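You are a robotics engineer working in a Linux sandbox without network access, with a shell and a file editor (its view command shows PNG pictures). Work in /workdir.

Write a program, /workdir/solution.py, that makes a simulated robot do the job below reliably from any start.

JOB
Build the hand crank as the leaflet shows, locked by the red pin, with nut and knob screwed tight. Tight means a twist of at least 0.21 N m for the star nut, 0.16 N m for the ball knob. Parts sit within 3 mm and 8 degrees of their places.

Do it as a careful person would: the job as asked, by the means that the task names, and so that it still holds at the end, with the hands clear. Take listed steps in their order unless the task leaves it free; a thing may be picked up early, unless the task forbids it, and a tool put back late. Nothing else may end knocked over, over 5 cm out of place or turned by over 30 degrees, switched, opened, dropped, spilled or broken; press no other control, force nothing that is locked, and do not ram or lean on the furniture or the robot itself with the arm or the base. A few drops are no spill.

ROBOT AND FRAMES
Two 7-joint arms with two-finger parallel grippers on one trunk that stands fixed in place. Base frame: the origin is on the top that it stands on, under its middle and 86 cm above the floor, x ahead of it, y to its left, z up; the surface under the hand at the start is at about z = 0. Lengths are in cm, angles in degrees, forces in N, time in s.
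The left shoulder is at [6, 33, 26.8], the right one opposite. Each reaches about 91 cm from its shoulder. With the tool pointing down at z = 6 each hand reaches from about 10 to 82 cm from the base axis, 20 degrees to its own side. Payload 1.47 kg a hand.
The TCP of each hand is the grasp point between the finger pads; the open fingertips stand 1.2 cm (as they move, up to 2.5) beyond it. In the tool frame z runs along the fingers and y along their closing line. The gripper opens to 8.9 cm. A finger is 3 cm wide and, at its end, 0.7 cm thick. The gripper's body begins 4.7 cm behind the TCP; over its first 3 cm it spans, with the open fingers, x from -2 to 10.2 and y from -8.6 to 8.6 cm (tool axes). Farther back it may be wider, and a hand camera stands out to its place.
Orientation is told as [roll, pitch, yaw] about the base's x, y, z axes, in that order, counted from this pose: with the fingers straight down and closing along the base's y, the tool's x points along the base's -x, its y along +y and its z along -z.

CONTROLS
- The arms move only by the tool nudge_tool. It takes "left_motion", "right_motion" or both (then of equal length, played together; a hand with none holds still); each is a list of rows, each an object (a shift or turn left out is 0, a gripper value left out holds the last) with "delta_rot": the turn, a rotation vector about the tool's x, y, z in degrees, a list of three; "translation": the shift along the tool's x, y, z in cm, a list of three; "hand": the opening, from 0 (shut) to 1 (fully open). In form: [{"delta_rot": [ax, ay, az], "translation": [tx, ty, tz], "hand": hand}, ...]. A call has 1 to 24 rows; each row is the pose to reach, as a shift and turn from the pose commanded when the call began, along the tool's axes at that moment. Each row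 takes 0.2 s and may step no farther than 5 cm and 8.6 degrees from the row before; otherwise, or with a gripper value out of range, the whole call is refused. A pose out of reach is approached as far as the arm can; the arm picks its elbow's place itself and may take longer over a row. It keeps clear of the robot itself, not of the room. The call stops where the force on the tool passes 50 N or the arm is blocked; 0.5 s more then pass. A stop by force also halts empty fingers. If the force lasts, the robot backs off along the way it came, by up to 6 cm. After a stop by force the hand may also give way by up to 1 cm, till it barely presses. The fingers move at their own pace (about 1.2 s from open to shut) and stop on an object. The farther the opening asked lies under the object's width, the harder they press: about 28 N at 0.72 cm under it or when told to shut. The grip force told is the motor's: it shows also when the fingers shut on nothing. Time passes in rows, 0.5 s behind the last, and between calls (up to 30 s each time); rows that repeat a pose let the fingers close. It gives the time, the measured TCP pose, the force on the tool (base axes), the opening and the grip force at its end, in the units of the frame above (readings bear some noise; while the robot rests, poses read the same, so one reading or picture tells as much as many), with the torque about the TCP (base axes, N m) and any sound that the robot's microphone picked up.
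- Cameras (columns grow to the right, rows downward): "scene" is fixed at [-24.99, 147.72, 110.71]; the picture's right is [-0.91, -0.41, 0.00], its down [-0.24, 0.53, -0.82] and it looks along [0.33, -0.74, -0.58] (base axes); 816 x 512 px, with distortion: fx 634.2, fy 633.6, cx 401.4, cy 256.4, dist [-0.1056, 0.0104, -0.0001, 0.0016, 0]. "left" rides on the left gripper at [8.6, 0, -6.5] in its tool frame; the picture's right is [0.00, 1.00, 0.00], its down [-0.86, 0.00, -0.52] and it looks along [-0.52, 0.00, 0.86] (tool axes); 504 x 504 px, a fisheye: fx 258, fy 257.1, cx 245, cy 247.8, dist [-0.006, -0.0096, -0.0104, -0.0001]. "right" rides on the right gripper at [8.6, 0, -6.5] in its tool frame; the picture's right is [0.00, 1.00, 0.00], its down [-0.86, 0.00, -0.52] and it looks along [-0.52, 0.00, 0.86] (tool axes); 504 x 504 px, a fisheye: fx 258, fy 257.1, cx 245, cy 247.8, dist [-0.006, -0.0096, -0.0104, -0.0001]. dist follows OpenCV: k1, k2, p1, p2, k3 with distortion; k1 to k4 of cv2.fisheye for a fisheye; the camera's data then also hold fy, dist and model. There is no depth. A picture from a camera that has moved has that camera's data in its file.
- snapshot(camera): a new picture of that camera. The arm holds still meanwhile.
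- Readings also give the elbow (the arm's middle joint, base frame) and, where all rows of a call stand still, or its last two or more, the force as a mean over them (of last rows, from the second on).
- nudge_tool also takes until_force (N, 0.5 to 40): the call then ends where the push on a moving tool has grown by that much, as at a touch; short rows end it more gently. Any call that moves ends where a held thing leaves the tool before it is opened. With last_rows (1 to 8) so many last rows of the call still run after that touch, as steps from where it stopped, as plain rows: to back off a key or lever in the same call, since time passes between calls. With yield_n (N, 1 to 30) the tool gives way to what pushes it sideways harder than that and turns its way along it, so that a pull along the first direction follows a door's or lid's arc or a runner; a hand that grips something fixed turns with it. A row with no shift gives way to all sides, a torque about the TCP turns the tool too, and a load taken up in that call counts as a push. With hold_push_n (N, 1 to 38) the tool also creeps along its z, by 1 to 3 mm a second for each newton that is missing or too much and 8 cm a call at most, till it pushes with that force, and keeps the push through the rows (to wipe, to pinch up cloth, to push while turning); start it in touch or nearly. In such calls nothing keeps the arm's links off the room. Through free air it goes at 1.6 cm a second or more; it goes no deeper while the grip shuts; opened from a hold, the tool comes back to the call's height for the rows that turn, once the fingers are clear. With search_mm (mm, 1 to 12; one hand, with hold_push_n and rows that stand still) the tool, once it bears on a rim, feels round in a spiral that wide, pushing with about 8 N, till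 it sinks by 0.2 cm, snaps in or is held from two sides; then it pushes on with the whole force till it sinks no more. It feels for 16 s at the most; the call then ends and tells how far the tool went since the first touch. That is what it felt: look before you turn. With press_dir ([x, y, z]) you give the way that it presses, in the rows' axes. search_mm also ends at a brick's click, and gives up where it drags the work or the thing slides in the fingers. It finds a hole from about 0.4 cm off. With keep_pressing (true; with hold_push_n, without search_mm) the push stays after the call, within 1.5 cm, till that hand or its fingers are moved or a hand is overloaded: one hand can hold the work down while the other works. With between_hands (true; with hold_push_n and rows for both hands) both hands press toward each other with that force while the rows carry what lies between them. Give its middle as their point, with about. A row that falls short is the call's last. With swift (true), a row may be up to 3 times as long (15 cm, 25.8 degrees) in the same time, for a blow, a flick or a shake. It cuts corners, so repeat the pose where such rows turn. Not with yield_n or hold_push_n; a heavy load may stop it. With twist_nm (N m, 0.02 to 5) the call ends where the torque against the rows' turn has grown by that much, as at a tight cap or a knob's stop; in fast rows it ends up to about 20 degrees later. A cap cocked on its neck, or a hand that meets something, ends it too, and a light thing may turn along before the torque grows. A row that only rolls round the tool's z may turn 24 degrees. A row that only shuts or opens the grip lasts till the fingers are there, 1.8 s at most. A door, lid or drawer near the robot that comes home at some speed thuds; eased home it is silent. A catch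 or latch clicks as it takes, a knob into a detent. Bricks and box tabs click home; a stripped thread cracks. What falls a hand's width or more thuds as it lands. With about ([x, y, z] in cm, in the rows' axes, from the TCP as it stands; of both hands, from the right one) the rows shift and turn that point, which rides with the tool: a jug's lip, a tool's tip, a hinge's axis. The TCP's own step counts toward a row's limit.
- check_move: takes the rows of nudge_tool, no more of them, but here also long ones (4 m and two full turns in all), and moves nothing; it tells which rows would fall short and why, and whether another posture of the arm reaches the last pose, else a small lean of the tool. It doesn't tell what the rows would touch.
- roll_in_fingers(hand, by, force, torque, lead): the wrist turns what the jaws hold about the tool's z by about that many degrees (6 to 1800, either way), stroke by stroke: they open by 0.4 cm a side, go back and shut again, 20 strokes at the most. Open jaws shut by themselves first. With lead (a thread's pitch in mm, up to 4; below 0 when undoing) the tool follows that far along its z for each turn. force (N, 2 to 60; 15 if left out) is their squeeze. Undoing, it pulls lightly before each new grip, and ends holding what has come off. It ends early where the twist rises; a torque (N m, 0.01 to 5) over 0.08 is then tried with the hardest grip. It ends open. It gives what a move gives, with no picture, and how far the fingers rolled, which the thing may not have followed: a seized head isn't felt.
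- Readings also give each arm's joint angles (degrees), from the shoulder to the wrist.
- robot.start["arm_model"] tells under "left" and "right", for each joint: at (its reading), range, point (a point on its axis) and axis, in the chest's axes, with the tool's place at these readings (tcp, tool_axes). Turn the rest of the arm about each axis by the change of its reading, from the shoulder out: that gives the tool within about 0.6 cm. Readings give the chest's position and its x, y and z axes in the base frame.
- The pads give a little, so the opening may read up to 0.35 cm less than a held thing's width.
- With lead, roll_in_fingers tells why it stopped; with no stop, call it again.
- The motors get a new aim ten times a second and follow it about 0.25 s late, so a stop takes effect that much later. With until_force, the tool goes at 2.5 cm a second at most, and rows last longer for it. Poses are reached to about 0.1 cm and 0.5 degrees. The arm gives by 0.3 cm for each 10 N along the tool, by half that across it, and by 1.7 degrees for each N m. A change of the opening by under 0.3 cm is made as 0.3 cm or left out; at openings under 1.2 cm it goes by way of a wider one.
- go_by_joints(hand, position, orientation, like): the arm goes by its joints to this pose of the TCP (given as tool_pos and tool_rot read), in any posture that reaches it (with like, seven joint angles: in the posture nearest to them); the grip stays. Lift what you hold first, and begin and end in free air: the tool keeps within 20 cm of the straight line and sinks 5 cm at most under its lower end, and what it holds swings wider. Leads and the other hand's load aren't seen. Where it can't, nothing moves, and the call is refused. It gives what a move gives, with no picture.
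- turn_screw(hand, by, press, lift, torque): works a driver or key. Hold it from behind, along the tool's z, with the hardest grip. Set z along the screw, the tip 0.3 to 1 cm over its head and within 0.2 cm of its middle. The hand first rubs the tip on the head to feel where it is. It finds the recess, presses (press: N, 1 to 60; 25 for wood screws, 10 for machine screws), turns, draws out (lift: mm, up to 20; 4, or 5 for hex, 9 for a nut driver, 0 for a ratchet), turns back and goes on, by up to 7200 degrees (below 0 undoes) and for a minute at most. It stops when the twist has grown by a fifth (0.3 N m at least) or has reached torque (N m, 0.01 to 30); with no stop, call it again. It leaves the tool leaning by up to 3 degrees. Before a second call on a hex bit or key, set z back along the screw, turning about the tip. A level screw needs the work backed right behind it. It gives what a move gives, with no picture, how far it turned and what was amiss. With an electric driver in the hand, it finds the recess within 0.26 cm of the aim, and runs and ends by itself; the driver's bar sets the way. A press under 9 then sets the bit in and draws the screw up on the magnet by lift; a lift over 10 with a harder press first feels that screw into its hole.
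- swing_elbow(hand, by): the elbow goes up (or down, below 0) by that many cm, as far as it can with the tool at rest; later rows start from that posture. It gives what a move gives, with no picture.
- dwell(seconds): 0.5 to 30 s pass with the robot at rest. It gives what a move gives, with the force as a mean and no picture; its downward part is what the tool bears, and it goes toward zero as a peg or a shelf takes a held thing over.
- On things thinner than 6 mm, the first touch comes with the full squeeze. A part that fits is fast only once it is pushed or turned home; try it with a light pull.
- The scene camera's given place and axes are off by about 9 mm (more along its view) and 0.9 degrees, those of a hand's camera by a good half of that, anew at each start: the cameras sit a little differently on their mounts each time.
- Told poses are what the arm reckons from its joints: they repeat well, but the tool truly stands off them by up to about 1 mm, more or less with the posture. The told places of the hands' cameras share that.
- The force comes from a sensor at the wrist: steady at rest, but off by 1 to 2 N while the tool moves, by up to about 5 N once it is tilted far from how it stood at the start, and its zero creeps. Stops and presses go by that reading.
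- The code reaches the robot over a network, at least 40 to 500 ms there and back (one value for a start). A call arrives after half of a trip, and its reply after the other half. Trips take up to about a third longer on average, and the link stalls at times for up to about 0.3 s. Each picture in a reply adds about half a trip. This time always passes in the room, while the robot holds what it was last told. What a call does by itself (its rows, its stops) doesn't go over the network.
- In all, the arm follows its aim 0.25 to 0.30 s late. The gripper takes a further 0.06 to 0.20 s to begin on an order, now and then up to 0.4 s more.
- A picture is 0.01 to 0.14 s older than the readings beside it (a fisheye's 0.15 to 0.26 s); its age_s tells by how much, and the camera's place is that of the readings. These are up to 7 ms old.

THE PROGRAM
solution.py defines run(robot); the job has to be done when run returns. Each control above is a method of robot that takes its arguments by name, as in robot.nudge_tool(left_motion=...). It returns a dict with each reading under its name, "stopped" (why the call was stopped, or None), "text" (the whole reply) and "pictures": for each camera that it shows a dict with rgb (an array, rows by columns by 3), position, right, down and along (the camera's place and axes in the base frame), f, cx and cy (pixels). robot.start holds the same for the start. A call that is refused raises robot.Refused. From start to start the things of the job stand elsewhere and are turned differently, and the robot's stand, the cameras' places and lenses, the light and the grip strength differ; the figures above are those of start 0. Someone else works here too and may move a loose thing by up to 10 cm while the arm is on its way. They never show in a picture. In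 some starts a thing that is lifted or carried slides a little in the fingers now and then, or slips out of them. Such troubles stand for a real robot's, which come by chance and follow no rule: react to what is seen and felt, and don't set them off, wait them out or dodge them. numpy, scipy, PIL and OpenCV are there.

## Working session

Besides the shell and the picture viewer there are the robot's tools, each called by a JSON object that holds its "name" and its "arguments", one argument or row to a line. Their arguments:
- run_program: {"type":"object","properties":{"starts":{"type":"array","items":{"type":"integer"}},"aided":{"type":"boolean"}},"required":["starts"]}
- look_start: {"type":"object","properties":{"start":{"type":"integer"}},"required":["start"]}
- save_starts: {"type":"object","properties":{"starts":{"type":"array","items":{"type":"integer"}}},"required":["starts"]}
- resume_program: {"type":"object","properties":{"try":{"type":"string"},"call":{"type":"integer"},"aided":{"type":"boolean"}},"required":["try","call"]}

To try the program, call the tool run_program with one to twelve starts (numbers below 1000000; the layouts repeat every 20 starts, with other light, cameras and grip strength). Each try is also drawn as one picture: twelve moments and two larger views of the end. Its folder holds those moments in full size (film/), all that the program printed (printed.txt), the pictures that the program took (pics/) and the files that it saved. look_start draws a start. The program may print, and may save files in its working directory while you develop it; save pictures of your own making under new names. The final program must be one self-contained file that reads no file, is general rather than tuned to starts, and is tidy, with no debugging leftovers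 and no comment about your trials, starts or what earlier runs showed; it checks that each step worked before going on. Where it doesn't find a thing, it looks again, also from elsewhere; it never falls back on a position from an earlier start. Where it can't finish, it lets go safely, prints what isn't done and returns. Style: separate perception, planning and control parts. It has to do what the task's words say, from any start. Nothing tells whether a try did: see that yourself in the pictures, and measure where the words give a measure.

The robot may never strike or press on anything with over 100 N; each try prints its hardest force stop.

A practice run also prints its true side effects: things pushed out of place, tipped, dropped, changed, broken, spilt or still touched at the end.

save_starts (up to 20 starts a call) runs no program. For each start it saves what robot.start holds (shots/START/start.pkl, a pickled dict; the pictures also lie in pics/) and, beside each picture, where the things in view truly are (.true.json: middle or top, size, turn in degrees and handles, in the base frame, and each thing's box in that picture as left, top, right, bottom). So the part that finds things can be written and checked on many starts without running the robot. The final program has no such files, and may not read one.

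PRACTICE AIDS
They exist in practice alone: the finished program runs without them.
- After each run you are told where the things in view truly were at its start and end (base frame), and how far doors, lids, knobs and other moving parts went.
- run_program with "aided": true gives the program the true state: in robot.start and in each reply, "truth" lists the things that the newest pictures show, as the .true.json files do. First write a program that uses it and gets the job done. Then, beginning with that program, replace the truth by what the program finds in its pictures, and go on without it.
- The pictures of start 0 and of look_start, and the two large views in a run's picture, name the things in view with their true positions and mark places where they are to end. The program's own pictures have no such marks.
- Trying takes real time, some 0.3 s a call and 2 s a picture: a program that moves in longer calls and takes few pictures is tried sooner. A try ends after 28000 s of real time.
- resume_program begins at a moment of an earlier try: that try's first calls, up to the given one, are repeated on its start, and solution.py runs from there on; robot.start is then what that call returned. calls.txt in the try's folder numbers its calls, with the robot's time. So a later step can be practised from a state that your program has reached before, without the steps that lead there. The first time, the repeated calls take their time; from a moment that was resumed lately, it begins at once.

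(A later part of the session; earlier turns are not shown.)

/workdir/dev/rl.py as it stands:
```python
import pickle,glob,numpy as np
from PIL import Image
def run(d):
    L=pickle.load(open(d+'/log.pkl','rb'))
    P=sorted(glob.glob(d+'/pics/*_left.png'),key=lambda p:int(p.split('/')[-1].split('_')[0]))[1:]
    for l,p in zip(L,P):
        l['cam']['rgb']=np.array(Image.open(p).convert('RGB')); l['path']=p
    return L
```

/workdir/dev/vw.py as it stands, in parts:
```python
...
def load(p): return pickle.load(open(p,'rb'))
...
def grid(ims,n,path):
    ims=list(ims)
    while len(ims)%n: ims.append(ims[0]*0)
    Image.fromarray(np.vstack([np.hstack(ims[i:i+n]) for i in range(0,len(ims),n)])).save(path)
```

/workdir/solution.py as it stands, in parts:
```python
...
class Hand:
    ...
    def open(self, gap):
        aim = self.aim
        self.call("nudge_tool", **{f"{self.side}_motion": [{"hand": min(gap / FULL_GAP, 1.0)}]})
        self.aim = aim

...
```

{"name": "run_program", "arguments": {
  "starts": [0,2,3,9],
  "aided": true
}}

```text
start 0: the program ran to its end; ended at 940 s after 427 calls; force stops 0; side effects: none; picture: runs/028_start0/film.png
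truly, at the start (base frame, cm): bronze thrust washer middle [26.8, 48.0, 4.3], turned -90.0 degrees; brass bushing middle [30.3, 55.5, 5.2], turned -90.0 degrees; chain sprocket middle [38.3, 49.0, 5.1], turned -90.0 degrees; crank arm middle [41.8, 12.2, 4.5], turned -90.0 degrees; steel top washer middle [25.8, 40.0, 4.2], turned -90.0 degrees; lock pin middle [31.3, 6.5, 6.9], turned -90.0 degrees; star nut middle [26.3, 22.0, 4.1], turned -90.0 degrees; ball knob middle [28.3, 14.0, 5.3], turned -90.0 degrees; wing nut middle [58.4, 42.1, 38.1], turned 102.0 degrees; bottom right sixteen-drawer parts cabinet drawer middle [61.3, 40.5, 38.9], slid to 0.0 (shut 0.0, open 12.5); bottom third sixteen-drawer parts cabinet drawer middle [61.3, 50.2, 38.9], slid to 0.0 (shut 0.0, open 12.5); bottom second sixteen-drawer parts cabinet drawer middle [61.3, 59.9, 38.9], slid to 0.0 (shut 0.0, open 12.5); nut middle [58.4, 71.2, 37.6], turned 102.0 degrees; crank mount middle [36.3, 31.0, 8.1], turned -90.0 degrees; bottom left sixteen-drawer parts cabinet drawer middle [61.3, 69.6, 38.9], slid to 0.0 (shut 0.0, open 12.5); nail middle [56.0, -15.0, 8.1], slid to 0.0 (shut 0.0, open 3.6)
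truly, at the end (base frame, cm): chain sprocket middle [36.3, 36.1, 8.9], turned -92.0 degrees; crank arm middle [36.2, 30.3, 9.9], turned -92.0 degrees; steel top washer middle [36.3, 36.1, 10.9], turned -92.0 degrees; lock pin middle [36.2, 29.6, 8.0], turned -91.0 degrees; star nut middle [36.3, 36.0, 11.9], turned -109.0 degrees; ball knob middle [36.0, 23.4, 11.5], turned -90.0 degrees; crank mount middle [36.3, 31.0, 8.1], turned -90.0 degrees; crank parts board middle [34.3, 31.0, 4.3], turned -90.0 degrees; crank leaflet middle [58.0, 28.0, 13.0], turned -90.0 degrees; corded drill middle [39.1, -40.1, 3.1], turned -180.0 degrees; drill trigger middle [37.1, -38.4, 2.3], slid to -0.0 (shut 0.0, open 0.8); drill chuck middle [50.6, -33.5, 3.1], turned to 0.0 degrees (shut 0.0, open 360.0); burred steel strip middle [41.0, -15.0, 0.3], turned 86.0 degrees; block with a started nail middle [56.0, -15.0, 3.2], turned 83.0 degrees; bottom right sixteen-drawer parts cabinet drawer middle [61.3, 40.5, 38.9], slid to 0.0 (shut 0.0, open 12.5); green drill's cord middle [55.4, -48.5, 3.2]
truly, parts that move: bottom right sixteen-drawer parts cabinet drawer slides from 0 (shut) to 125 (open) mm: 0 at the start, 0 to 0 on the way, 0 at the end; bottom third sixteen-drawer parts cabinet drawer slides from 0 (shut) to 125 (open) mm: 0 at the start, 0 to 0 on the way, 0 at the end; bottom second sixteen-drawer parts cabinet drawer slides from 0 (shut) to 125 (open) mm: 0 at the start, 0 to 0 on the way, 0 at the end; bottom left sixteen-drawer parts cabinet drawer slides from 0 (shut) to 125 (open) mm: 0 at the start, 0 to 0 on the way, 0 at the end; nail slides from 0 (shut) to 36 (open) mm: 0 at the start, 0 to 0 on the way, 0 at the end; drill chuck turns from 0 (shut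) to 360 (open) degrees: 0 at the start, 0 to 0 on the way, 0 at the end; drill trigger slides from 0 (shut) to 8 (open) mm: -0 at the start, -0 to -0 on the way, -0 at the end
   board 3.33
   bronze washer stop True 0.04 [ 0.04 -0.  ] 3.38
   => bronze washer [36.3, 36.0, 6.8] -90.0 0
   brass bushing stop True 0.06 [0.01 0.02] 1.8
   => brass bushing [36.3, 36.0, 8.9] -90.0 0
   sprocket stop True 3.55 [ 0.02 -0.05] 2.41
   pushed [36.3  35.96 14.47] [-1.19 -0.5  25.56] home 11.39
   pushed [36.26 35.98 14.06] [ 0.4  -0.25 23.26] home 11.39
   pushed [36.18 35.98 13.5 ] [ 0.84  0.75 23.45] home 11.39
   pushed [36.17 35.96 12.98] [-1.05  0.08 25.22] home 11.39
   pushed [36.17 36.02 12.49] [-2.53 -1.25 24.47] home 11.39
   pushed [36.15 35.96 11.66] [ 0.86  0.62 24.62] home 11.39
   pushed [36.23 35.98 11.43] [-0.58  0.72 25.51] home 11.39
   => sprocket [36.2, 36.0, 8.8] -90.0 0
   crank arm stop True 0.0 [0.01 0.03] 4.39
   => crank arm [36.2, 30.2, 9.9] -90.0 3
   steel washer stop True 0.0 [-0.02  0.02] 2.99
   => steel washer [36.2, 36.0, 11.0] -90.0 1
   star nut stop True 0.07 [0.03 0.01] 3.13
   rolled 720.0 None [36.23 36.   14.42] [-0.18 -0.01  0.12]
   rolled 720.0 None [36.2  36.05 14.28] [-0.33  0.44  0.12]
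   rolled 720.0 None [36.21 36.   13.98] [-0.31 -0.04  0.18]
   rolled 23.0 the twist at the wrist rose to the torque asked for [36.2  35.96 13.81] [-0.39  0.16  0.  ]
   tighten 2.0 0.35 [-0.44 -0.2   0.26] 3.02
   turns 6.063888888888889 0.35000219528160437
   => star nut [36.2, 36.0, 11.9] -109.0 0
   red pin stop True -0.01 [0.01 0.01] 1.76
   => red pin [36.2, 29.6, 8.1] -90.0 0
SLID above ball knob (array([ 0.03, -0.16,  0.03]), -90.0, 3, 3.74)
   ball knob stop True -0.01 [ 0.01 -0.1 ] 3.74
   rolled 720.0 None [35.99 23.31 13.48] [-0.27  0.14 -0.09]
   rolled 720.0 None [35.98 23.36 13.31] [-0.33  0.07 -0.17]
   rolled 673.0 the twist at the wrist rose to the torque asked for [36.11 23.31 12.98] [-0.3   0.18  0.12]
   tighten 2.0 0.28 [-1.81 -0.26  0.23] 3.74
   turns 5.8694444444444445 0.2789046355087776
   => ball knob [36.0, 23.4, 11.5] -90.0 4

start 2: the program ran to its end; ended at 916 s after 499 calls; force stops 0; side effects: none; picture: runs/028_start2/film.png
truly, at the start (base frame, cm): bronze thrust washer middle [26.8, 48.0, 4.3], turned -90.0 degrees; brass bushing middle [30.3, 55.5, 5.2], turned -90.0 degrees; chain sprocket middle [38.3, 49.0, 5.1], turned -90.0 degrees; crank arm middle [41.8, 12.2, 4.5], turned -90.0 degrees; steel top washer middle [25.8, 40.0, 4.2], turned -90.0 degrees; lock pin middle [31.3, 6.5, 6.9], turned -90.0 degrees; star nut middle [26.3, 22.0, 4.1], turned -90.0 degrees; ball knob middle [28.3, 14.0, 5.3], turned -90.0 degrees; plywood sample middle [30.0, 71.0, 0.6], turned 90.0 degrees; nail middle [56.0, -15.0, 8.1], slid to 0.0 (shut 0.0, open 3.6); burred steel strip middle [41.0, -15.0, 0.3], turned 86.0 degrees; bright steel slide plate middle [29.0, 91.0, 0.4], turned 90.0 degrees; crank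 mount middle [36.3, 31.0, 8.1], turned -90.0 degrees; crank parts board middle [34.3, 31.0, 4.3], turned -90.0 degrees
truly, at the end (base frame, cm): chain sprocket middle [36.3, 36.0, 8.9], turned -90.0 degrees; crank arm middle [36.4, 30.2, 9.9], turned -90.0 degrees; steel top washer middle [36.4, 36.0, 10.9], turned -90.0 degrees; lock pin middle [36.3, 29.5, 8.1], turned -90.0 degrees; star nut middle [36.3, 36.0, 11.9], turned -109.0 degrees; ball knob middle [36.4, 23.4, 11.6], turned -90.0 degrees; crank mount middle [36.3, 31.0, 8.1], turned -90.0 degrees; crank parts board middle [34.3, 31.0, 4.3], turned -90.0 degrees; crank leaflet middle [58.0, 28.0, 13.0], turned -90.0 degrees; corded drill middle [39.1, -40.1, 3.1], turned -180.0 degrees; drill trigger middle [37.1, -38.4, 2.3], slid to -0.0 (shut 0.0, open 0.8); drill chuck middle [50.6, -33.5, 3.1], turned to 0.0 degrees (shut 0.0, open 360.0); burred steel strip middle [41.0, -15.0, 0.3], turned 86.0 degrees; nail middle [56.0, -15.0, 8.1], slid to 0.0 (shut 0.0, open 3.6); wing nut middle [58.4, 42.1, 38.1], turned 102.0 degrees; block with a started nail middle [56.0, -15.0, 3.2], turned 83.0 degrees
truly, parts that move: nail slides from 0 (shut) to 36 (open) mm: 0 at the start, 0 to 0 on the way, 0 at the end; drill chuck turns from 0 (shut) to 360 (open) degrees: 0 at the start, 0 to 0 on the way, 0 at the end; bottom third sixteen-drawer parts cabinet drawer slides from 0 (shut) to 125 (open) mm: 0 at the start, 0 to 0 on the way, 0 at the end; bottom right sixteen-drawer parts cabinet drawer slides from 0 (shut) to 125 (open) mm: 0 at the start, 0 to 0 on the way, 0 at the end; drill trigger slides from 0 (shut) to 8 (open) mm: -0 at the start, -0 to -0 on the way, -0 at the end
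.5 10.8] 0.0 [0.  0.2 0.1]
   gap 0.0 {'name': 'brass bushing', 'centre': [30.4, 55.4, 5.2], 'size': [1.8, 1.8, 3.8], 'yaw': -90.0, 'tilt': 0, 'foot_top_z': [3.3, 7.1]}
NOW {'centre': [30.4, 55.4, 5.2], 'yaw': -90.0, 'tilt': 0}
   brass bushing stop True 0.39 [-0.01  0.  ] 1.81
   pushed [36.25 35.96 10.66] [ 0.72 -1.8  18.46] home 11.5
   => brass bushing [36.3, 36.0, 8.9] -92.0 0
   sprocket stop True 3.29 [0.   0.01] 2.41
   pushed [36.19 35.95 13.26] [-1.87 -0.81 26.78] home 11.39
   pushed [36.16 35.96 11.37] [-0.72 -3.41 27.12] home 11.39
   => sprocket [36.3, 35.9, 8.8] -90.0 0
STOP crank arm the hand was stopped on its way: stopped in row 4 (left hand): the held thing left the tool; the commanded pose is now the measured one 318.9 [39.2 26.2 16.8] 2.48 [-0.4 -0.6 -0.2]
   gap 0.0 {'name': 'crank arm', 'centre': [40.9, 15.0, 4.5], 'size': [16.0, 4.4, 2.5], 'yaw': -91.0, 'tilt': 0, 'foot_top_z': [3.3, 5.8]}
NOW {'centre': [40.9, 15.0, 4.5], 'yaw': -91.0, 'tilt': 0}
   touched on the way [41.07 20.78  6.  ] [41.00122396 20.79911663  5.74415569]
SLID above crank arm (array([ 0.19, -0.01,  0.02]), -90.0, 1, 4.4)
   crank arm stop True 0.03 [ 0.02 -0.03] 4.4
   => crank arm [36.2, 30.1, 9.9] -90.0 3
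   steel washer stop True 0.1 [-0.03  0.  ] 3.0
   => steel washer [36.3, 36.0, 11.0] -90.0 1
MOVED late star nut [26.3, 22.0, 4.1] {'name': 'star nut', 'centre': [26.4, 30.5, 4.1], 'size': [3.1, 3.1, 1.6], 'yaw': -91.0, 'tilt': 0, 'foot_top_z': [3.3, 4.9]}
SLID lifted star nut (array([ 0.02, -0.12, -0.1 ]), -91.0, 0, 3.11)
   star nut stop True 0.12 [0.01 0.01] 3.11
   rolled 720.0 None [36.34 35.96 14.48] [-0.38  0.08  0.03]
   rolled 720.0 None [36.31 35.88 14.2 ] [-0.35 -0.12  0.01]
   rolled 720.0 None [36.41 36.03 13.89] [-0.66 -0.23  0.44]
   rolled 27.0 the twist at the wrist rose to the torque asked for [36.29 36.   13.95] [-0.39  0.04  0.37]
   tighten 2.0 0.39 [-0.49 -0.29  0.51] 3.03
   turns 6.075 0.3899924680648459
   => star nut [36.3, 36.0, 11.9] -109.0 0
   red pin stop True 0.01 [-0.    0.03] 1.78
   => red pin [36.3, 29.5, 8.1] -90.0 1
   ball knob stop True -0.11 [-0.01 -0.01] 3.77
   rolled 720.0 None [36.4  23.29 13.59] [-0.36 -0.3   0.12]
   rolled 720.0 None [36.37 23.33 13.42] [-0.32 -0.43  0.21]
   rolled 673.0 the twist at the wrist rose to the torque asked for [36.34 23.32 13.16] [-0.25 -0.2   0.28]
   tighten 2.0 0.3 [-1.75 -0.65  0.42] 3.77
   turns 5.8694444444444445 0.2977502240271484
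   => ball knob [36.4, 23.4, 11.6] -90.0 3

start 3: the program ran to its end; ended at 976 s after 455 calls; force stops 0; side effects: none; picture: runs/028_start3/film.png
truly, at the start (base frame, cm): bronze thrust washer middle [26.8, 38.0, 4.3], turned -90.0 degrees; brass bushing middle [30.3, 45.5, 5.2], turned -90.0 degrees; chain sprocket middle [38.3, 39.0, 5.1], turned -90.0 degrees; crank arm middle [41.8, 2.2, 4.5], turned -90.0 degrees; steel top washer middle [25.8, 30.0, 4.2], turned -90.0 degrees; lock pin middle [31.3, -3.5, 6.9], turned -90.0 degrees; star nut middle [26.3, 12.0, 4.1], turned -90.0 degrees; ball knob middle [28.3, 4.0, 5.3], turned -90.0 degrees; nut middle [58.4, 41.8, 37.6], turned 102.0 degrees; bottom third sixteen-drawer parts cabinet drawer middle [61.3, 40.2, 38.9], slid to 0.0 (shut 0.0, open 12.5); wing nut middle [58.4, 32.1, 38.1], turned 102.0 degrees; bottom right sixteen-drawer parts cabinet drawer middle [61.3, 30.5, 38.9], slid to 0.0 (shut 0.0, open 12.5); crank mount middle [36.3, 21.0, 8.1], turned -90.0 degrees; crank leaflet middle [58.0, 18.0, 13.0], turned -90.0 degrees; crank parts board middle [34.3, 21.0, 4.3], turned -90.0 degrees; paint can lid middle [58.0, 60.0, 9.8], turned -90.0 degrees
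truly, at the end (base frame, cm): chain sprocket middle [36.2, 26.1, 8.9], turned -91.0 degrees; crank arm middle [36.1, 20.3, 9.9], turned -91.0 degrees; steel top washer middle [36.2, 26.1, 10.9], turned -90.0 degrees; lock pin middle [36.2, 19.6, 8.0], turned -91.0 degrees; star nut middle [36.2, 26.1, 11.9], turned -107.0 degrees; ball knob middle [36.0, 13.5, 11.5], turned -91.0 degrees; crank mount middle [36.2, 21.1, 8.1], turned -90.0 degrees; crank parts board middle [34.3, 21.0, 4.3], turned -90.0 degrees; crank leaflet middle [58.0, 18.0, 13.0], turned -90.0 degrees; burred steel strip middle [41.0, -25.0, 0.3], turned 86.0 degrees; nail middle [56.0, -25.0, 8.1], slid to 0.0 (shut 0.0, open 3.6); corded drill middle [39.1, -50.1, 3.1], turned -180.0 degrees; block with a started nail middle [56.0, -25.0, 3.2], turned 83.0 degrees; drill trigger middle [37.1, -48.4, 2.3], slid to -0.0 (shut 0.0, open 0.8); drill chuck middle [50.6, -43.5, 3.1], turned to 0.0 degrees (shut 0.0, open 360.0)
truly, parts that move: bottom third sixteen-drawer parts cabinet drawer slides from 0 (shut) to 125 (open) mm: 0 at the start, 0 to 0 on the way, 0 at the end; bottom right sixteen-drawer parts cabinet drawer slides from 0 (shut) to 125 (open) mm: 0 at the start, 0 to 0 on the way, 0 at the end; nail slides from 0 (shut) to 36 (open) mm: 0 at the start, 0 to 0 on the way, 0 at the end; drill chuck turns from 0 (shut) to 360 (open) degrees: 0 at the start, 0 to 0 on the way, 0 at the end; drill trigger slides from 0 (shut) to 8 (open) mm: -0 at the start, -0 to -0 on the way, -0 at the end
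   board 3.31
   bronze washer stop True 4.23 [-0.01 -0.01] 3.4
   bronze washer stop True 0.04 [0.02 0.12] 3.4
   => bronze washer [36.3, 26.1, 6.8] -90.0 0
   brass bushing stop True 0.02 [-0.03 -0.06] 1.81
   => brass bushing [36.2, 26.1, 8.9] -90.0 0
   sprocket stop True 3.68 [-0.03 -0.04] 2.41
   sprocket stop True 3.5 [-0.11 -0.  ] 2.41
   pushed [36.18 26.1  13.28] [-0.56 -1.26 25.41] home 11.39
   pushed [36.25 26.1  13.28] [ 1.12 -0.55 24.48] home 11.39
   pushed [36.21 26.13 13.27] [-0.4  -1.06 26.14] home 11.39
   pushed [36.23 26.11 13.29] [-0.25 -0.47 26.04] home 11.39
   pushed [36.16 26.1  11.41] [ 0.76  1.09 23.09] home 11.39
   => sprocket [36.2, 26.1, 8.8] -90.0 0
   crank arm stop True 1.63 [-0.01  0.03] 4.4
   pushed [36.12 26.13 10.82] [-0.05 -2.19 22.07] home 11.47
   => crank arm [36.2, 20.2, 9.9] -90.0 3
   steel washer stop True 0.07 [0.04 0.03] 3.0
   => steel washer [36.2, 26.0, 11.0] -90.0 1
MOVED late star nut [26.3, 12.0, 4.1] {'name': 'star nut', 'centre': [31.1, 10.1, 4.1], 'size': [3.1, 3.1, 1.6], 'yaw': -90.0, 'tilt': 0, 'foot_top_z': [3.3, 4.9]}
   touched on the way [31.14 10.04  6.27] [31.1       10.1        6.1602564]
SLID lifted star nut (array([-0.27, -0.1 ,  0.02]), -90.0, 1, 3.11)
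SLID above star nut (array([-0.21, -0.08, -0.  ]), -90.0, 1, 3.11)
   star nut stop True 1.0 [ 0.02 -0.03] 3.11
   star nut stop True 0.0 [0.01 0.08] 3.11
   rolled 720.0 None [36.25 26.15 14.13] [-0.37 -0.14 -0.32]
   rolled 720.0 None [36.21 26.09 13.78] [-0.75 -0.09 -0.51]
   rolled 720.0 None [36.2  26.13 13.52] [-0.47 -0.1  -0.4 ]
   rolled 12.0 the twist at the wrist rose to the torque asked for [36.26 26.22 13.63] [-0.56 -0.07 -0.49]
   tighten 5.0 0.35 [ 2.9  -0.08 -0.66] 3.03
   turns 6.033333333333333 0.35162985474892866
   => star nut [36.2, 26.1, 11.9] -107.0 0
   red pin stop True 1.72 [ 0.02 -0.02] 1.78
   red pin stop True -0.06 [-0.    0.04] 1.78
   => red pin [36.2, 19.6, 8.1] -90.0 0
   ball knob stop True -0.14 [ 0.02 -0.03] 3.77
   rolled 720.0 None [36.19 13.39 13.51] [-0.3   0.23 -0.59]
   rolled 720.0 None [36.23 13.41 13.36] [-0.34  0.09 -0.64]
   rolled 681.0 the twist at the wrist rose to the torque asked for [36.22 13.39 13.22] [-0.26  0.02 -0.85]
   tighten 3.0 0.52 [-3.67 -1.35 -0.01] 3.77
   turns 5.891666666666667 0.515321649126852
   => ball knob [36.0, 13.5, 11.5] -91.0 4

start 9: the program ran to its end; ended at 955 s after 463 calls; force stops 0; side effects: none; picture: runs/028_start9/film.png
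truly, at the start (base frame, cm): bronze thrust washer middle [21.8, 43.0, 4.3], turned -90.0 degrees; brass bushing middle [25.3, 50.5, 5.2], turned -90.0 degrees; chain sprocket middle [33.3, 44.0, 5.1], turned -90.0 degrees; crank arm middle [36.8, 7.2, 4.5], turned -90.0 degrees; steel top washer middle [20.8, 35.0, 4.2], turned -90.0 degrees; lock pin middle [26.3, 1.5, 6.9], turned -90.0 degrees; star nut middle [21.3, 17.0, 4.1], turned -90.0 degrees; ball knob middle [23.3, 9.0, 5.3], turned -90.0 degrees; nut middle [53.4, 46.8, 37.6], turned 102.0 degrees; wing nut middle [53.4, 37.0, 38.1], turned 102.0 degrees; bottom third sixteen-drawer parts cabinet drawer middle [56.3, 45.2, 38.9], slid to 0.0 (shut 0.0, open 12.5); bottom second sixteen-drawer parts cabinet drawer middle [56.3, 54.9, 38.9], slid to 0.0 (shut 0.0, open 12.5); bottom right sixteen-drawer parts cabinet drawer middle [56.3, 35.5, 38.9], slid to 0.0 (shut 0.0, open 12.5); crank leaflet middle [53.0, 23.0, 13.0], turned -90.0 degrees; crank mount middle [31.3, 26.0, 8.1], turned -90.0 degrees; crank parts board middle [29.3, 26.0, 4.3], turned -90.0 degrees
truly, at the end (base frame, cm): chain sprocket middle [31.2, 31.1, 8.9], turned -103.0 degrees; crank arm middle [29.9, 25.4, 9.9], turned -103.0 degrees; steel top washer middle [31.3, 31.2, 11.2], turned 58.0 degrees; lock pin middle [29.7, 24.9, 8.0], turned -88.0 degrees; star nut middle [31.2, 31.1, 12.1], turned -152.0 degrees; ball knob middle [28.3, 18.8, 11.4], turned -88.0 degrees; crank mount middle [31.3, 26.1, 8.1], turned -90.0 degrees; crank parts board middle [29.3, 26.0, 4.3], turned -90.0 degrees; crank leaflet middle [53.0, 23.0, 13.0], turned -90.0 degrees; nail middle [51.0, -20.0, 8.1], slid to 0.0 (shut 0.0, open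 3.6); corded drill middle [34.1, -45.1, 3.1], turned 180.0 degrees; burred steel strip middle [36.0, -20.0, 0.3], turned 86.0 degrees; drill chuck middle [45.6, -38.5, 3.1], turned to 0.0 degrees (shut 0.0, open 360.0); drill trigger middle [32.0, -43.4, 2.3], slid to -0.0 (shut 0.0, open 0.8); block with a started nail middle [51.0, -20.0, 3.2], turned 83.0 degrees; wing nut middle [53.4, 37.0, 38.1], turned 102.0 degrees
truly, parts that move: bottom third sixteen-drawer parts cabinet drawer slides from 0 (shut) to 125 (open) mm: 0 at the start, 0 to 0 on the way, 0 at the end; bottom second sixteen-drawer parts cabinet drawer slides from 0 (shut) to 125 (open) mm: 0 at the start, 0 to 0 on the way, 0 at the end; bottom right sixteen-drawer parts cabinet drawer slides from 0 (shut) to 125 (open) mm: 0 at the start, 0 to 0 on the way, 0 at the end; nail slides from 0 (shut) to 36 (open) mm: 0 at the start, 0 to 0 on the way, 0 at the end; drill chuck turns from 0 (shut) to 360 (open) degrees: 0 at the start, 0 to 0 on the way, 0 at the end; drill trigger slides from 0 (shut) to 8 (open) mm: -0 at the start, -0 to -0 on the way, -0 at the end
ushing stop True 0.04 [0.04 0.05] 1.81
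   => brass bushing [31.3, 31.0, 8.9] -90.0 0
   sprocket stop True 3.8 [ 0.01 -0.03] 2.41
   sprocket stop True 3.41 [-0.04 -0.08] 2.41
   pushed [31.34 30.78 14.76] [-0.82  0.57 24.36] home 11.39
   pushed [31.36 30.82 14.6 ] [ 0.6  -1.57 25.26] home 11.39
   pushed [31.2  30.84 13.73] [ 0.38  0.49 24.25] home 11.39
   pushed [31.19 30.91 13.31] [-0.56  0.73 22.91] home 11.39
   pushed [31.15 30.93 11.42] [ 1.44 -2.2  24.96] home 11.39
   => sprocket [31.2, 31.0, 8.8] -90.0 0
   crank arm stop True 0.0 [-0.   -0.07] 4.4
   => crank arm [31.2, 25.1, 9.9] -90.0 3
SLID lifted steel washer (array([-0.01, -0.15,  0.05]), -90.0, 0, 2.96)
   steel washer stop True 0.37 [0.   0.04] 2.96
   steel washer stop True 0.37 [-0.06 -0.07] 2.96
   steel washer stop True 0.38 [-0.09 -0.15] 2.96
   steel washer stop True 0.39 [ 0.04 -0.02] 2.92
   steel washer stop True 0.42 [-0.22 -0.04] 2.92
   pushed [31.11 31.88 13.4 ] [-0.11 -2.62 22.97] home 13.08
   pushed [31.12 31.95 13.41] [-0.13  0.52 26.23] home 13.08
   pushed [31.12 32.02 13.38] [ 1.65 -0.92 25.62] home 13.08
   pushed [31.16 32.06 13.39] [-0.12  0.67 26.5 ] home 13.08
   pushed [31.19 32.05 13.39] [-0.35  0.29 27.01] home 13.08
   pushed [31.17 32.04 13.39] [-0.1   0.77 26.79] home 13.08
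   pushed [31.13 32.05 13.39] [ 0.62  1.85 24.36] home 13.08
   pushed [31.13 32.04 13.39] [ 0.51  1.38 24.62] home 13.08
   pushed [31.14 32.04 13.39] [ 0.59  1.47 24.53] home 13.08
NOT HOME steel washer
   => steel washer [31.4, 31.0, 11.1] -15.0 10
   star nut stop True 1.1 [-0.    0.01] 3.11
   star nut stop True 0.08 [-0.03 -0.07] 3.11
   rolled 720.0 None [31.28 31.06 14.58] [-0.17 -0.29  0.56]
   rolled 720.0 None [31.29 31.12 14.27] [-0.47 -0.47  0.49]
   rolled 40.0 the twist at the wrist rose to the torque asked for [31.25 31.02 14.23] [-0.14 -0.2   0.45]
   tighten 14.0 0.35 [-0.02 -0.06  0.52] 3.03
   turns 4.111111111111111 0.3501148194965881
   => star nut [31.2, 31.1, 12.1] -152.0 0
   red pin stop True 0.05 [-0.03  0.02] 1.78
   => red pin [29.7, 24.8, 8.0] -90.0 3
   ball knob stop True -0.05 [ 0.03 -0.01] 3.77
   rolled 720.0 None [28.36 18.65 13.56] [-0.15 -0.92  0.6 ]
   rolled 720.0 None [28.12 18.76 13.27] [-0.18 -0.66  0.59]
   rolled 692.0 the twist at the wrist rose to the torque asked for [28.39 18.81 13.14] [ 0.2  -0.72  0.67]
   tighten 1.0 0.28 [-2.25 -0.83  1.33] 3.77
   turns 5.9222222222222225 0.2849320873445743
   => ball knob [28.3, 18.8, 11.4] -88.0 4
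```

```bash
cd /workdir; head -8 runs/028_start2/printed.txt | cut -c1-300; echo; head -8 runs/028_start9/printed.txt | cut -c1-300; cd dev; python -c "
from rl import *; from vw import *; import cv2
L=run('../runs/028_start9')
print([(i,l['tag']) for i,l in enumerate(L)])
def m(idx,p,n=4):
    ims=[]
    for i in idx:
        im=L[i]['cam']['rgb'].copy(); cv2.putText(im,f'{i} '+L[i]['tag'],(5,20),0,.6,(255,255,0),2); ims.append(im)
    grid(ims,n,p)
idx=[i for i,l in enumerate(L) if l['tag'].startswith(('steel','star'))]
m(idx,'../v/a.png')
"
```

```text
   board 3.3
   bronze washer stop True 0.01 [-0.06  0.02] 3.4
   => bronze washer [36.3, 36.0, 6.8] -90.0 0
STOP brass bushing the hand was stopped on its way: stopped in row 3 (left hand): the held thing left the tool; the commanded pose is now the measured one 112.3 [30.3 55.5 10.8] 0.0 [0.  0.2 0.1]
   gap 0.0 {'name': 'brass bushing', 'centre': [30.4, 55.4, 5.2], 'size': [1.8, 1.8, 3.8], 'yaw': -90.0, 'tilt': 0, 'foot_top_z': [3.3, 7.1]}
NOW {'centre': [30.4, 55.4, 5.2], 'yaw': -90.0, 'tilt': 0}
   brass bushing stop True 0.39 [-0.01  0.  ] 1.81
   pushed [36.25 35.96 10.66] [ 0.72 -1.8  18.46] home 11.5

   board 3.33
   bronze washer stop True 4.32 [-0.    0.02] 3.4
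   bronze washer stop True 0.02 [ 0.06 -0.09] 3.4
   => bronze washer [31.4, 30.9, 6.8] -32.0 0
   brass bushing stop True 0.04 [0.04 0.05] 1.81
   => brass bushing [31.3, 31.0, 8.9] -90.0 0
   sprocket stop True 3.8 [ 0.01 -0.03] 2.41
   sprocket stop True 3.41 [-0.04 -0.08] 2.41
[(0, 'survey'), (1, 'survey'), (2, 'survey'), (3, 'survey'), (4, 'survey'), (5, 'survey'), (6, 'survey'), (7, 'survey'), (8, 'touch'), (9, 'bronze washer top'), (10, 'bronze washer over'), (11, 'bronze washer lifted'), (12, 'bronze washer above'), (13, 'bronze washer done'), (14, 'brass bushing top'), (15, 'brass bushing over'), (16, 'brass bushing lifted'), (17, 'brass bushing above'), (18, 'brass bushing done'), (19, 'sprocket top'), (20, 'sprocket over'), (21, 'sprocket lifted'), (22, 'sprocket above'), (23, 'sprocket tight'), (24, 'sprocket done'), (25, 'crank arm top'), (26, 'crank arm over'), (27, 'crank arm lifted'), (28, 'crank arm above'), (29, 'crank arm done'), (30, 'steel washer top'), (31, 'steel washer over'), (32, 'steel washer lifted'), (33, 'steel washer above'), (34, 'steel washer tight'), (35, 'steel washer done'), (36, 'star nut top'), (37, 'star nut over'), (38, 'star nut lifted'), (39, 'star nut above'), (40, 'star nut done'), (41, 'red pin top'), (42, 'red pin over'), (43, 'red pin lifted'), (44, 'red pin above'), (45, 'red pin done'), (46, 'ball knob top'), (47, 'ball knob over'), (48, 'ball knob lifted'), (49, 'ball knob above'), (50, 'ball knob done')]
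```

View /workdir/v/a.png

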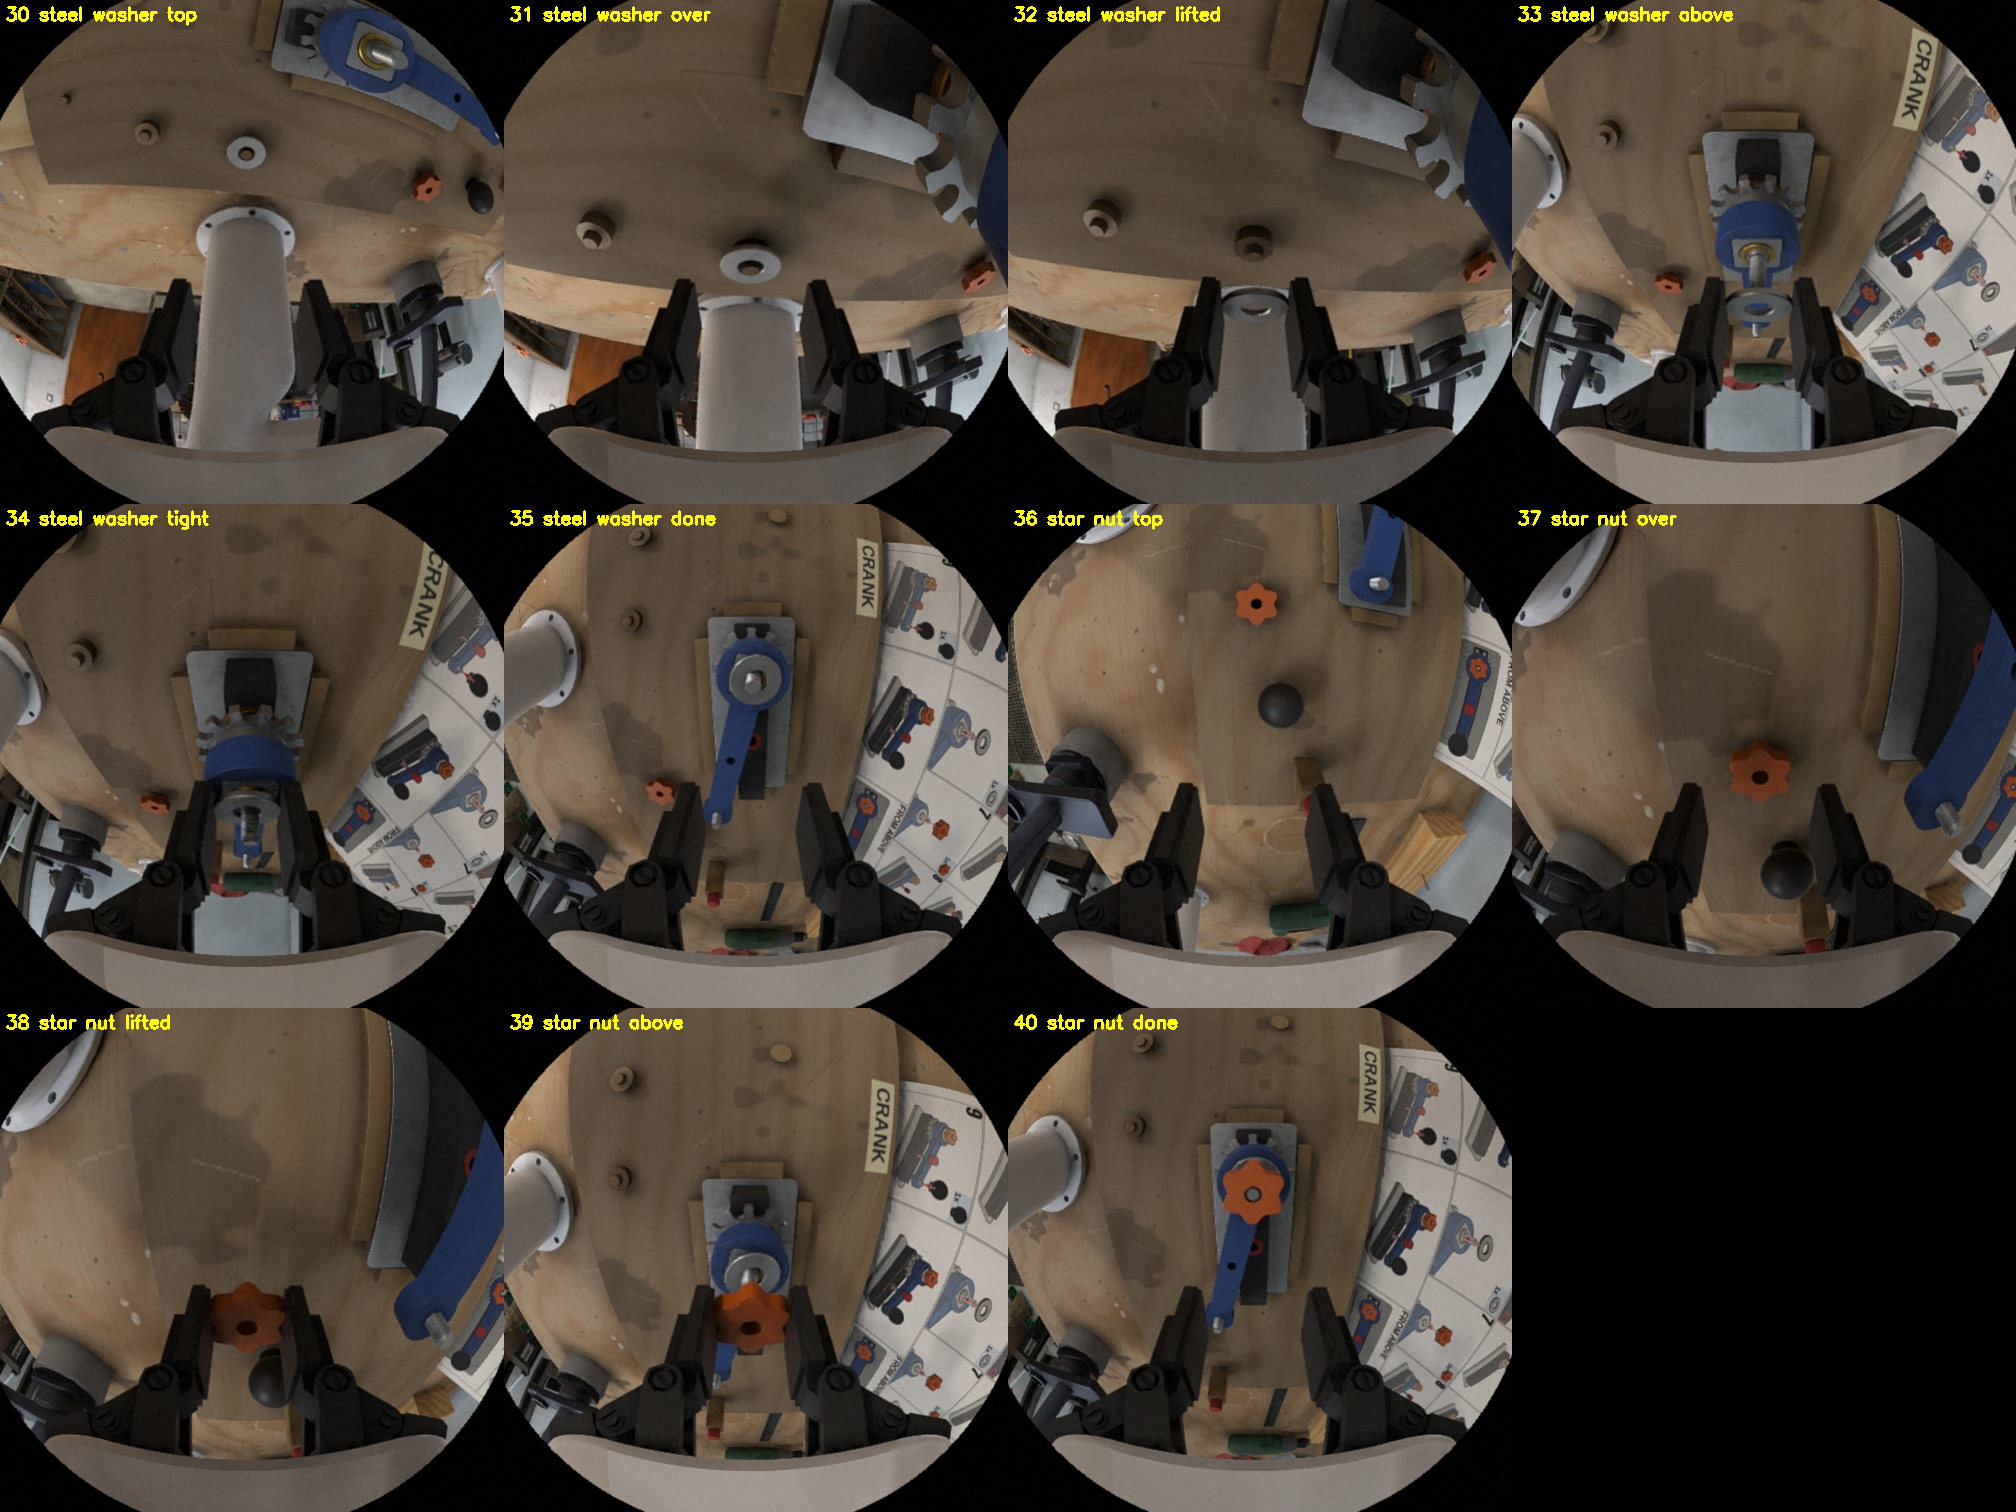

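```bash
cd /workdir/dev; python - <<'E'
import pickle,numpy as np
d=pickle.load(open('../shots/1/start.pkl','rb'))
np.set_printoptions(precision=2,suppress=True)
for k,v in d['arm_model']['left'].items(): print(k,v)
E
grep -rl "check_move" ../runs/*/solution.py | head; python - <<'E'
import sys; sys.path.insert(0,'/workdir/dev')
from rl import *; from vw import *; import cv2
L=run('/workdir/runs/028_start3')
T={l['tag']:l for l in L}
ims=[]
for t in ['touch','brass bushing over','sprocket over','crank arm over','star nut over','red pin over','ball knob over','brass bushing above','sprocket above','crank arm above','red pin above','ball knob above']:
    im=T[t]['cam']['rgb'].copy(); cv2.putText(im,t,(5,20),0,.6,(255,255,0),2); ims.append(im)
grid(ims,4,'/workdir/v/a.png')
E
```

```text
at [-44.42, -44.11, 11.24, 140.62, 7.87, 82.99, 142.71]
range [[-175.0, 175.0], [-116.0, 118.0], [-175.0, 175.0], [-3.0, 181.0], [-175.0, 175.0], [-95.0, 178.0], [-175.0, 175.0]]
point [[6.0, 33.0, 0.0], [6.0, 33.0, 0.0], [-8.57, 18.72, 21.04], [-5.21, 20.58, 24.62], [23.23, 40.89, 28.07], [23.23, 40.89, 28.07], [29.28, 45.49, 18.38]]
axis [[0.0, 0.0, -1.0], [-0.6999, 0.7142, 0.0], [0.4971, 0.4872, -0.718], [-0.5866, 0.7984, 0.1356], [-0.7899, -0.601, 0.1217], [-0.6056, 0.7958, -0.0003], [-0.0004, 0.0, 1.0]]
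slides [False, False, False, False, False, False, False]
tcp [29.29, 45.49, 3.4]
tool_axes [[-1.0, 0.0003, -0.0004], [0.0003, 1.0, 0.0], [0.0004, 0.0, -1.0]]
../runs/027_start7/solution.py
../runs/028_start0/solution.py
../runs/028_start2/solution.py
../runs/028_start3/solution.py
../runs/028_start9/solution.py
```

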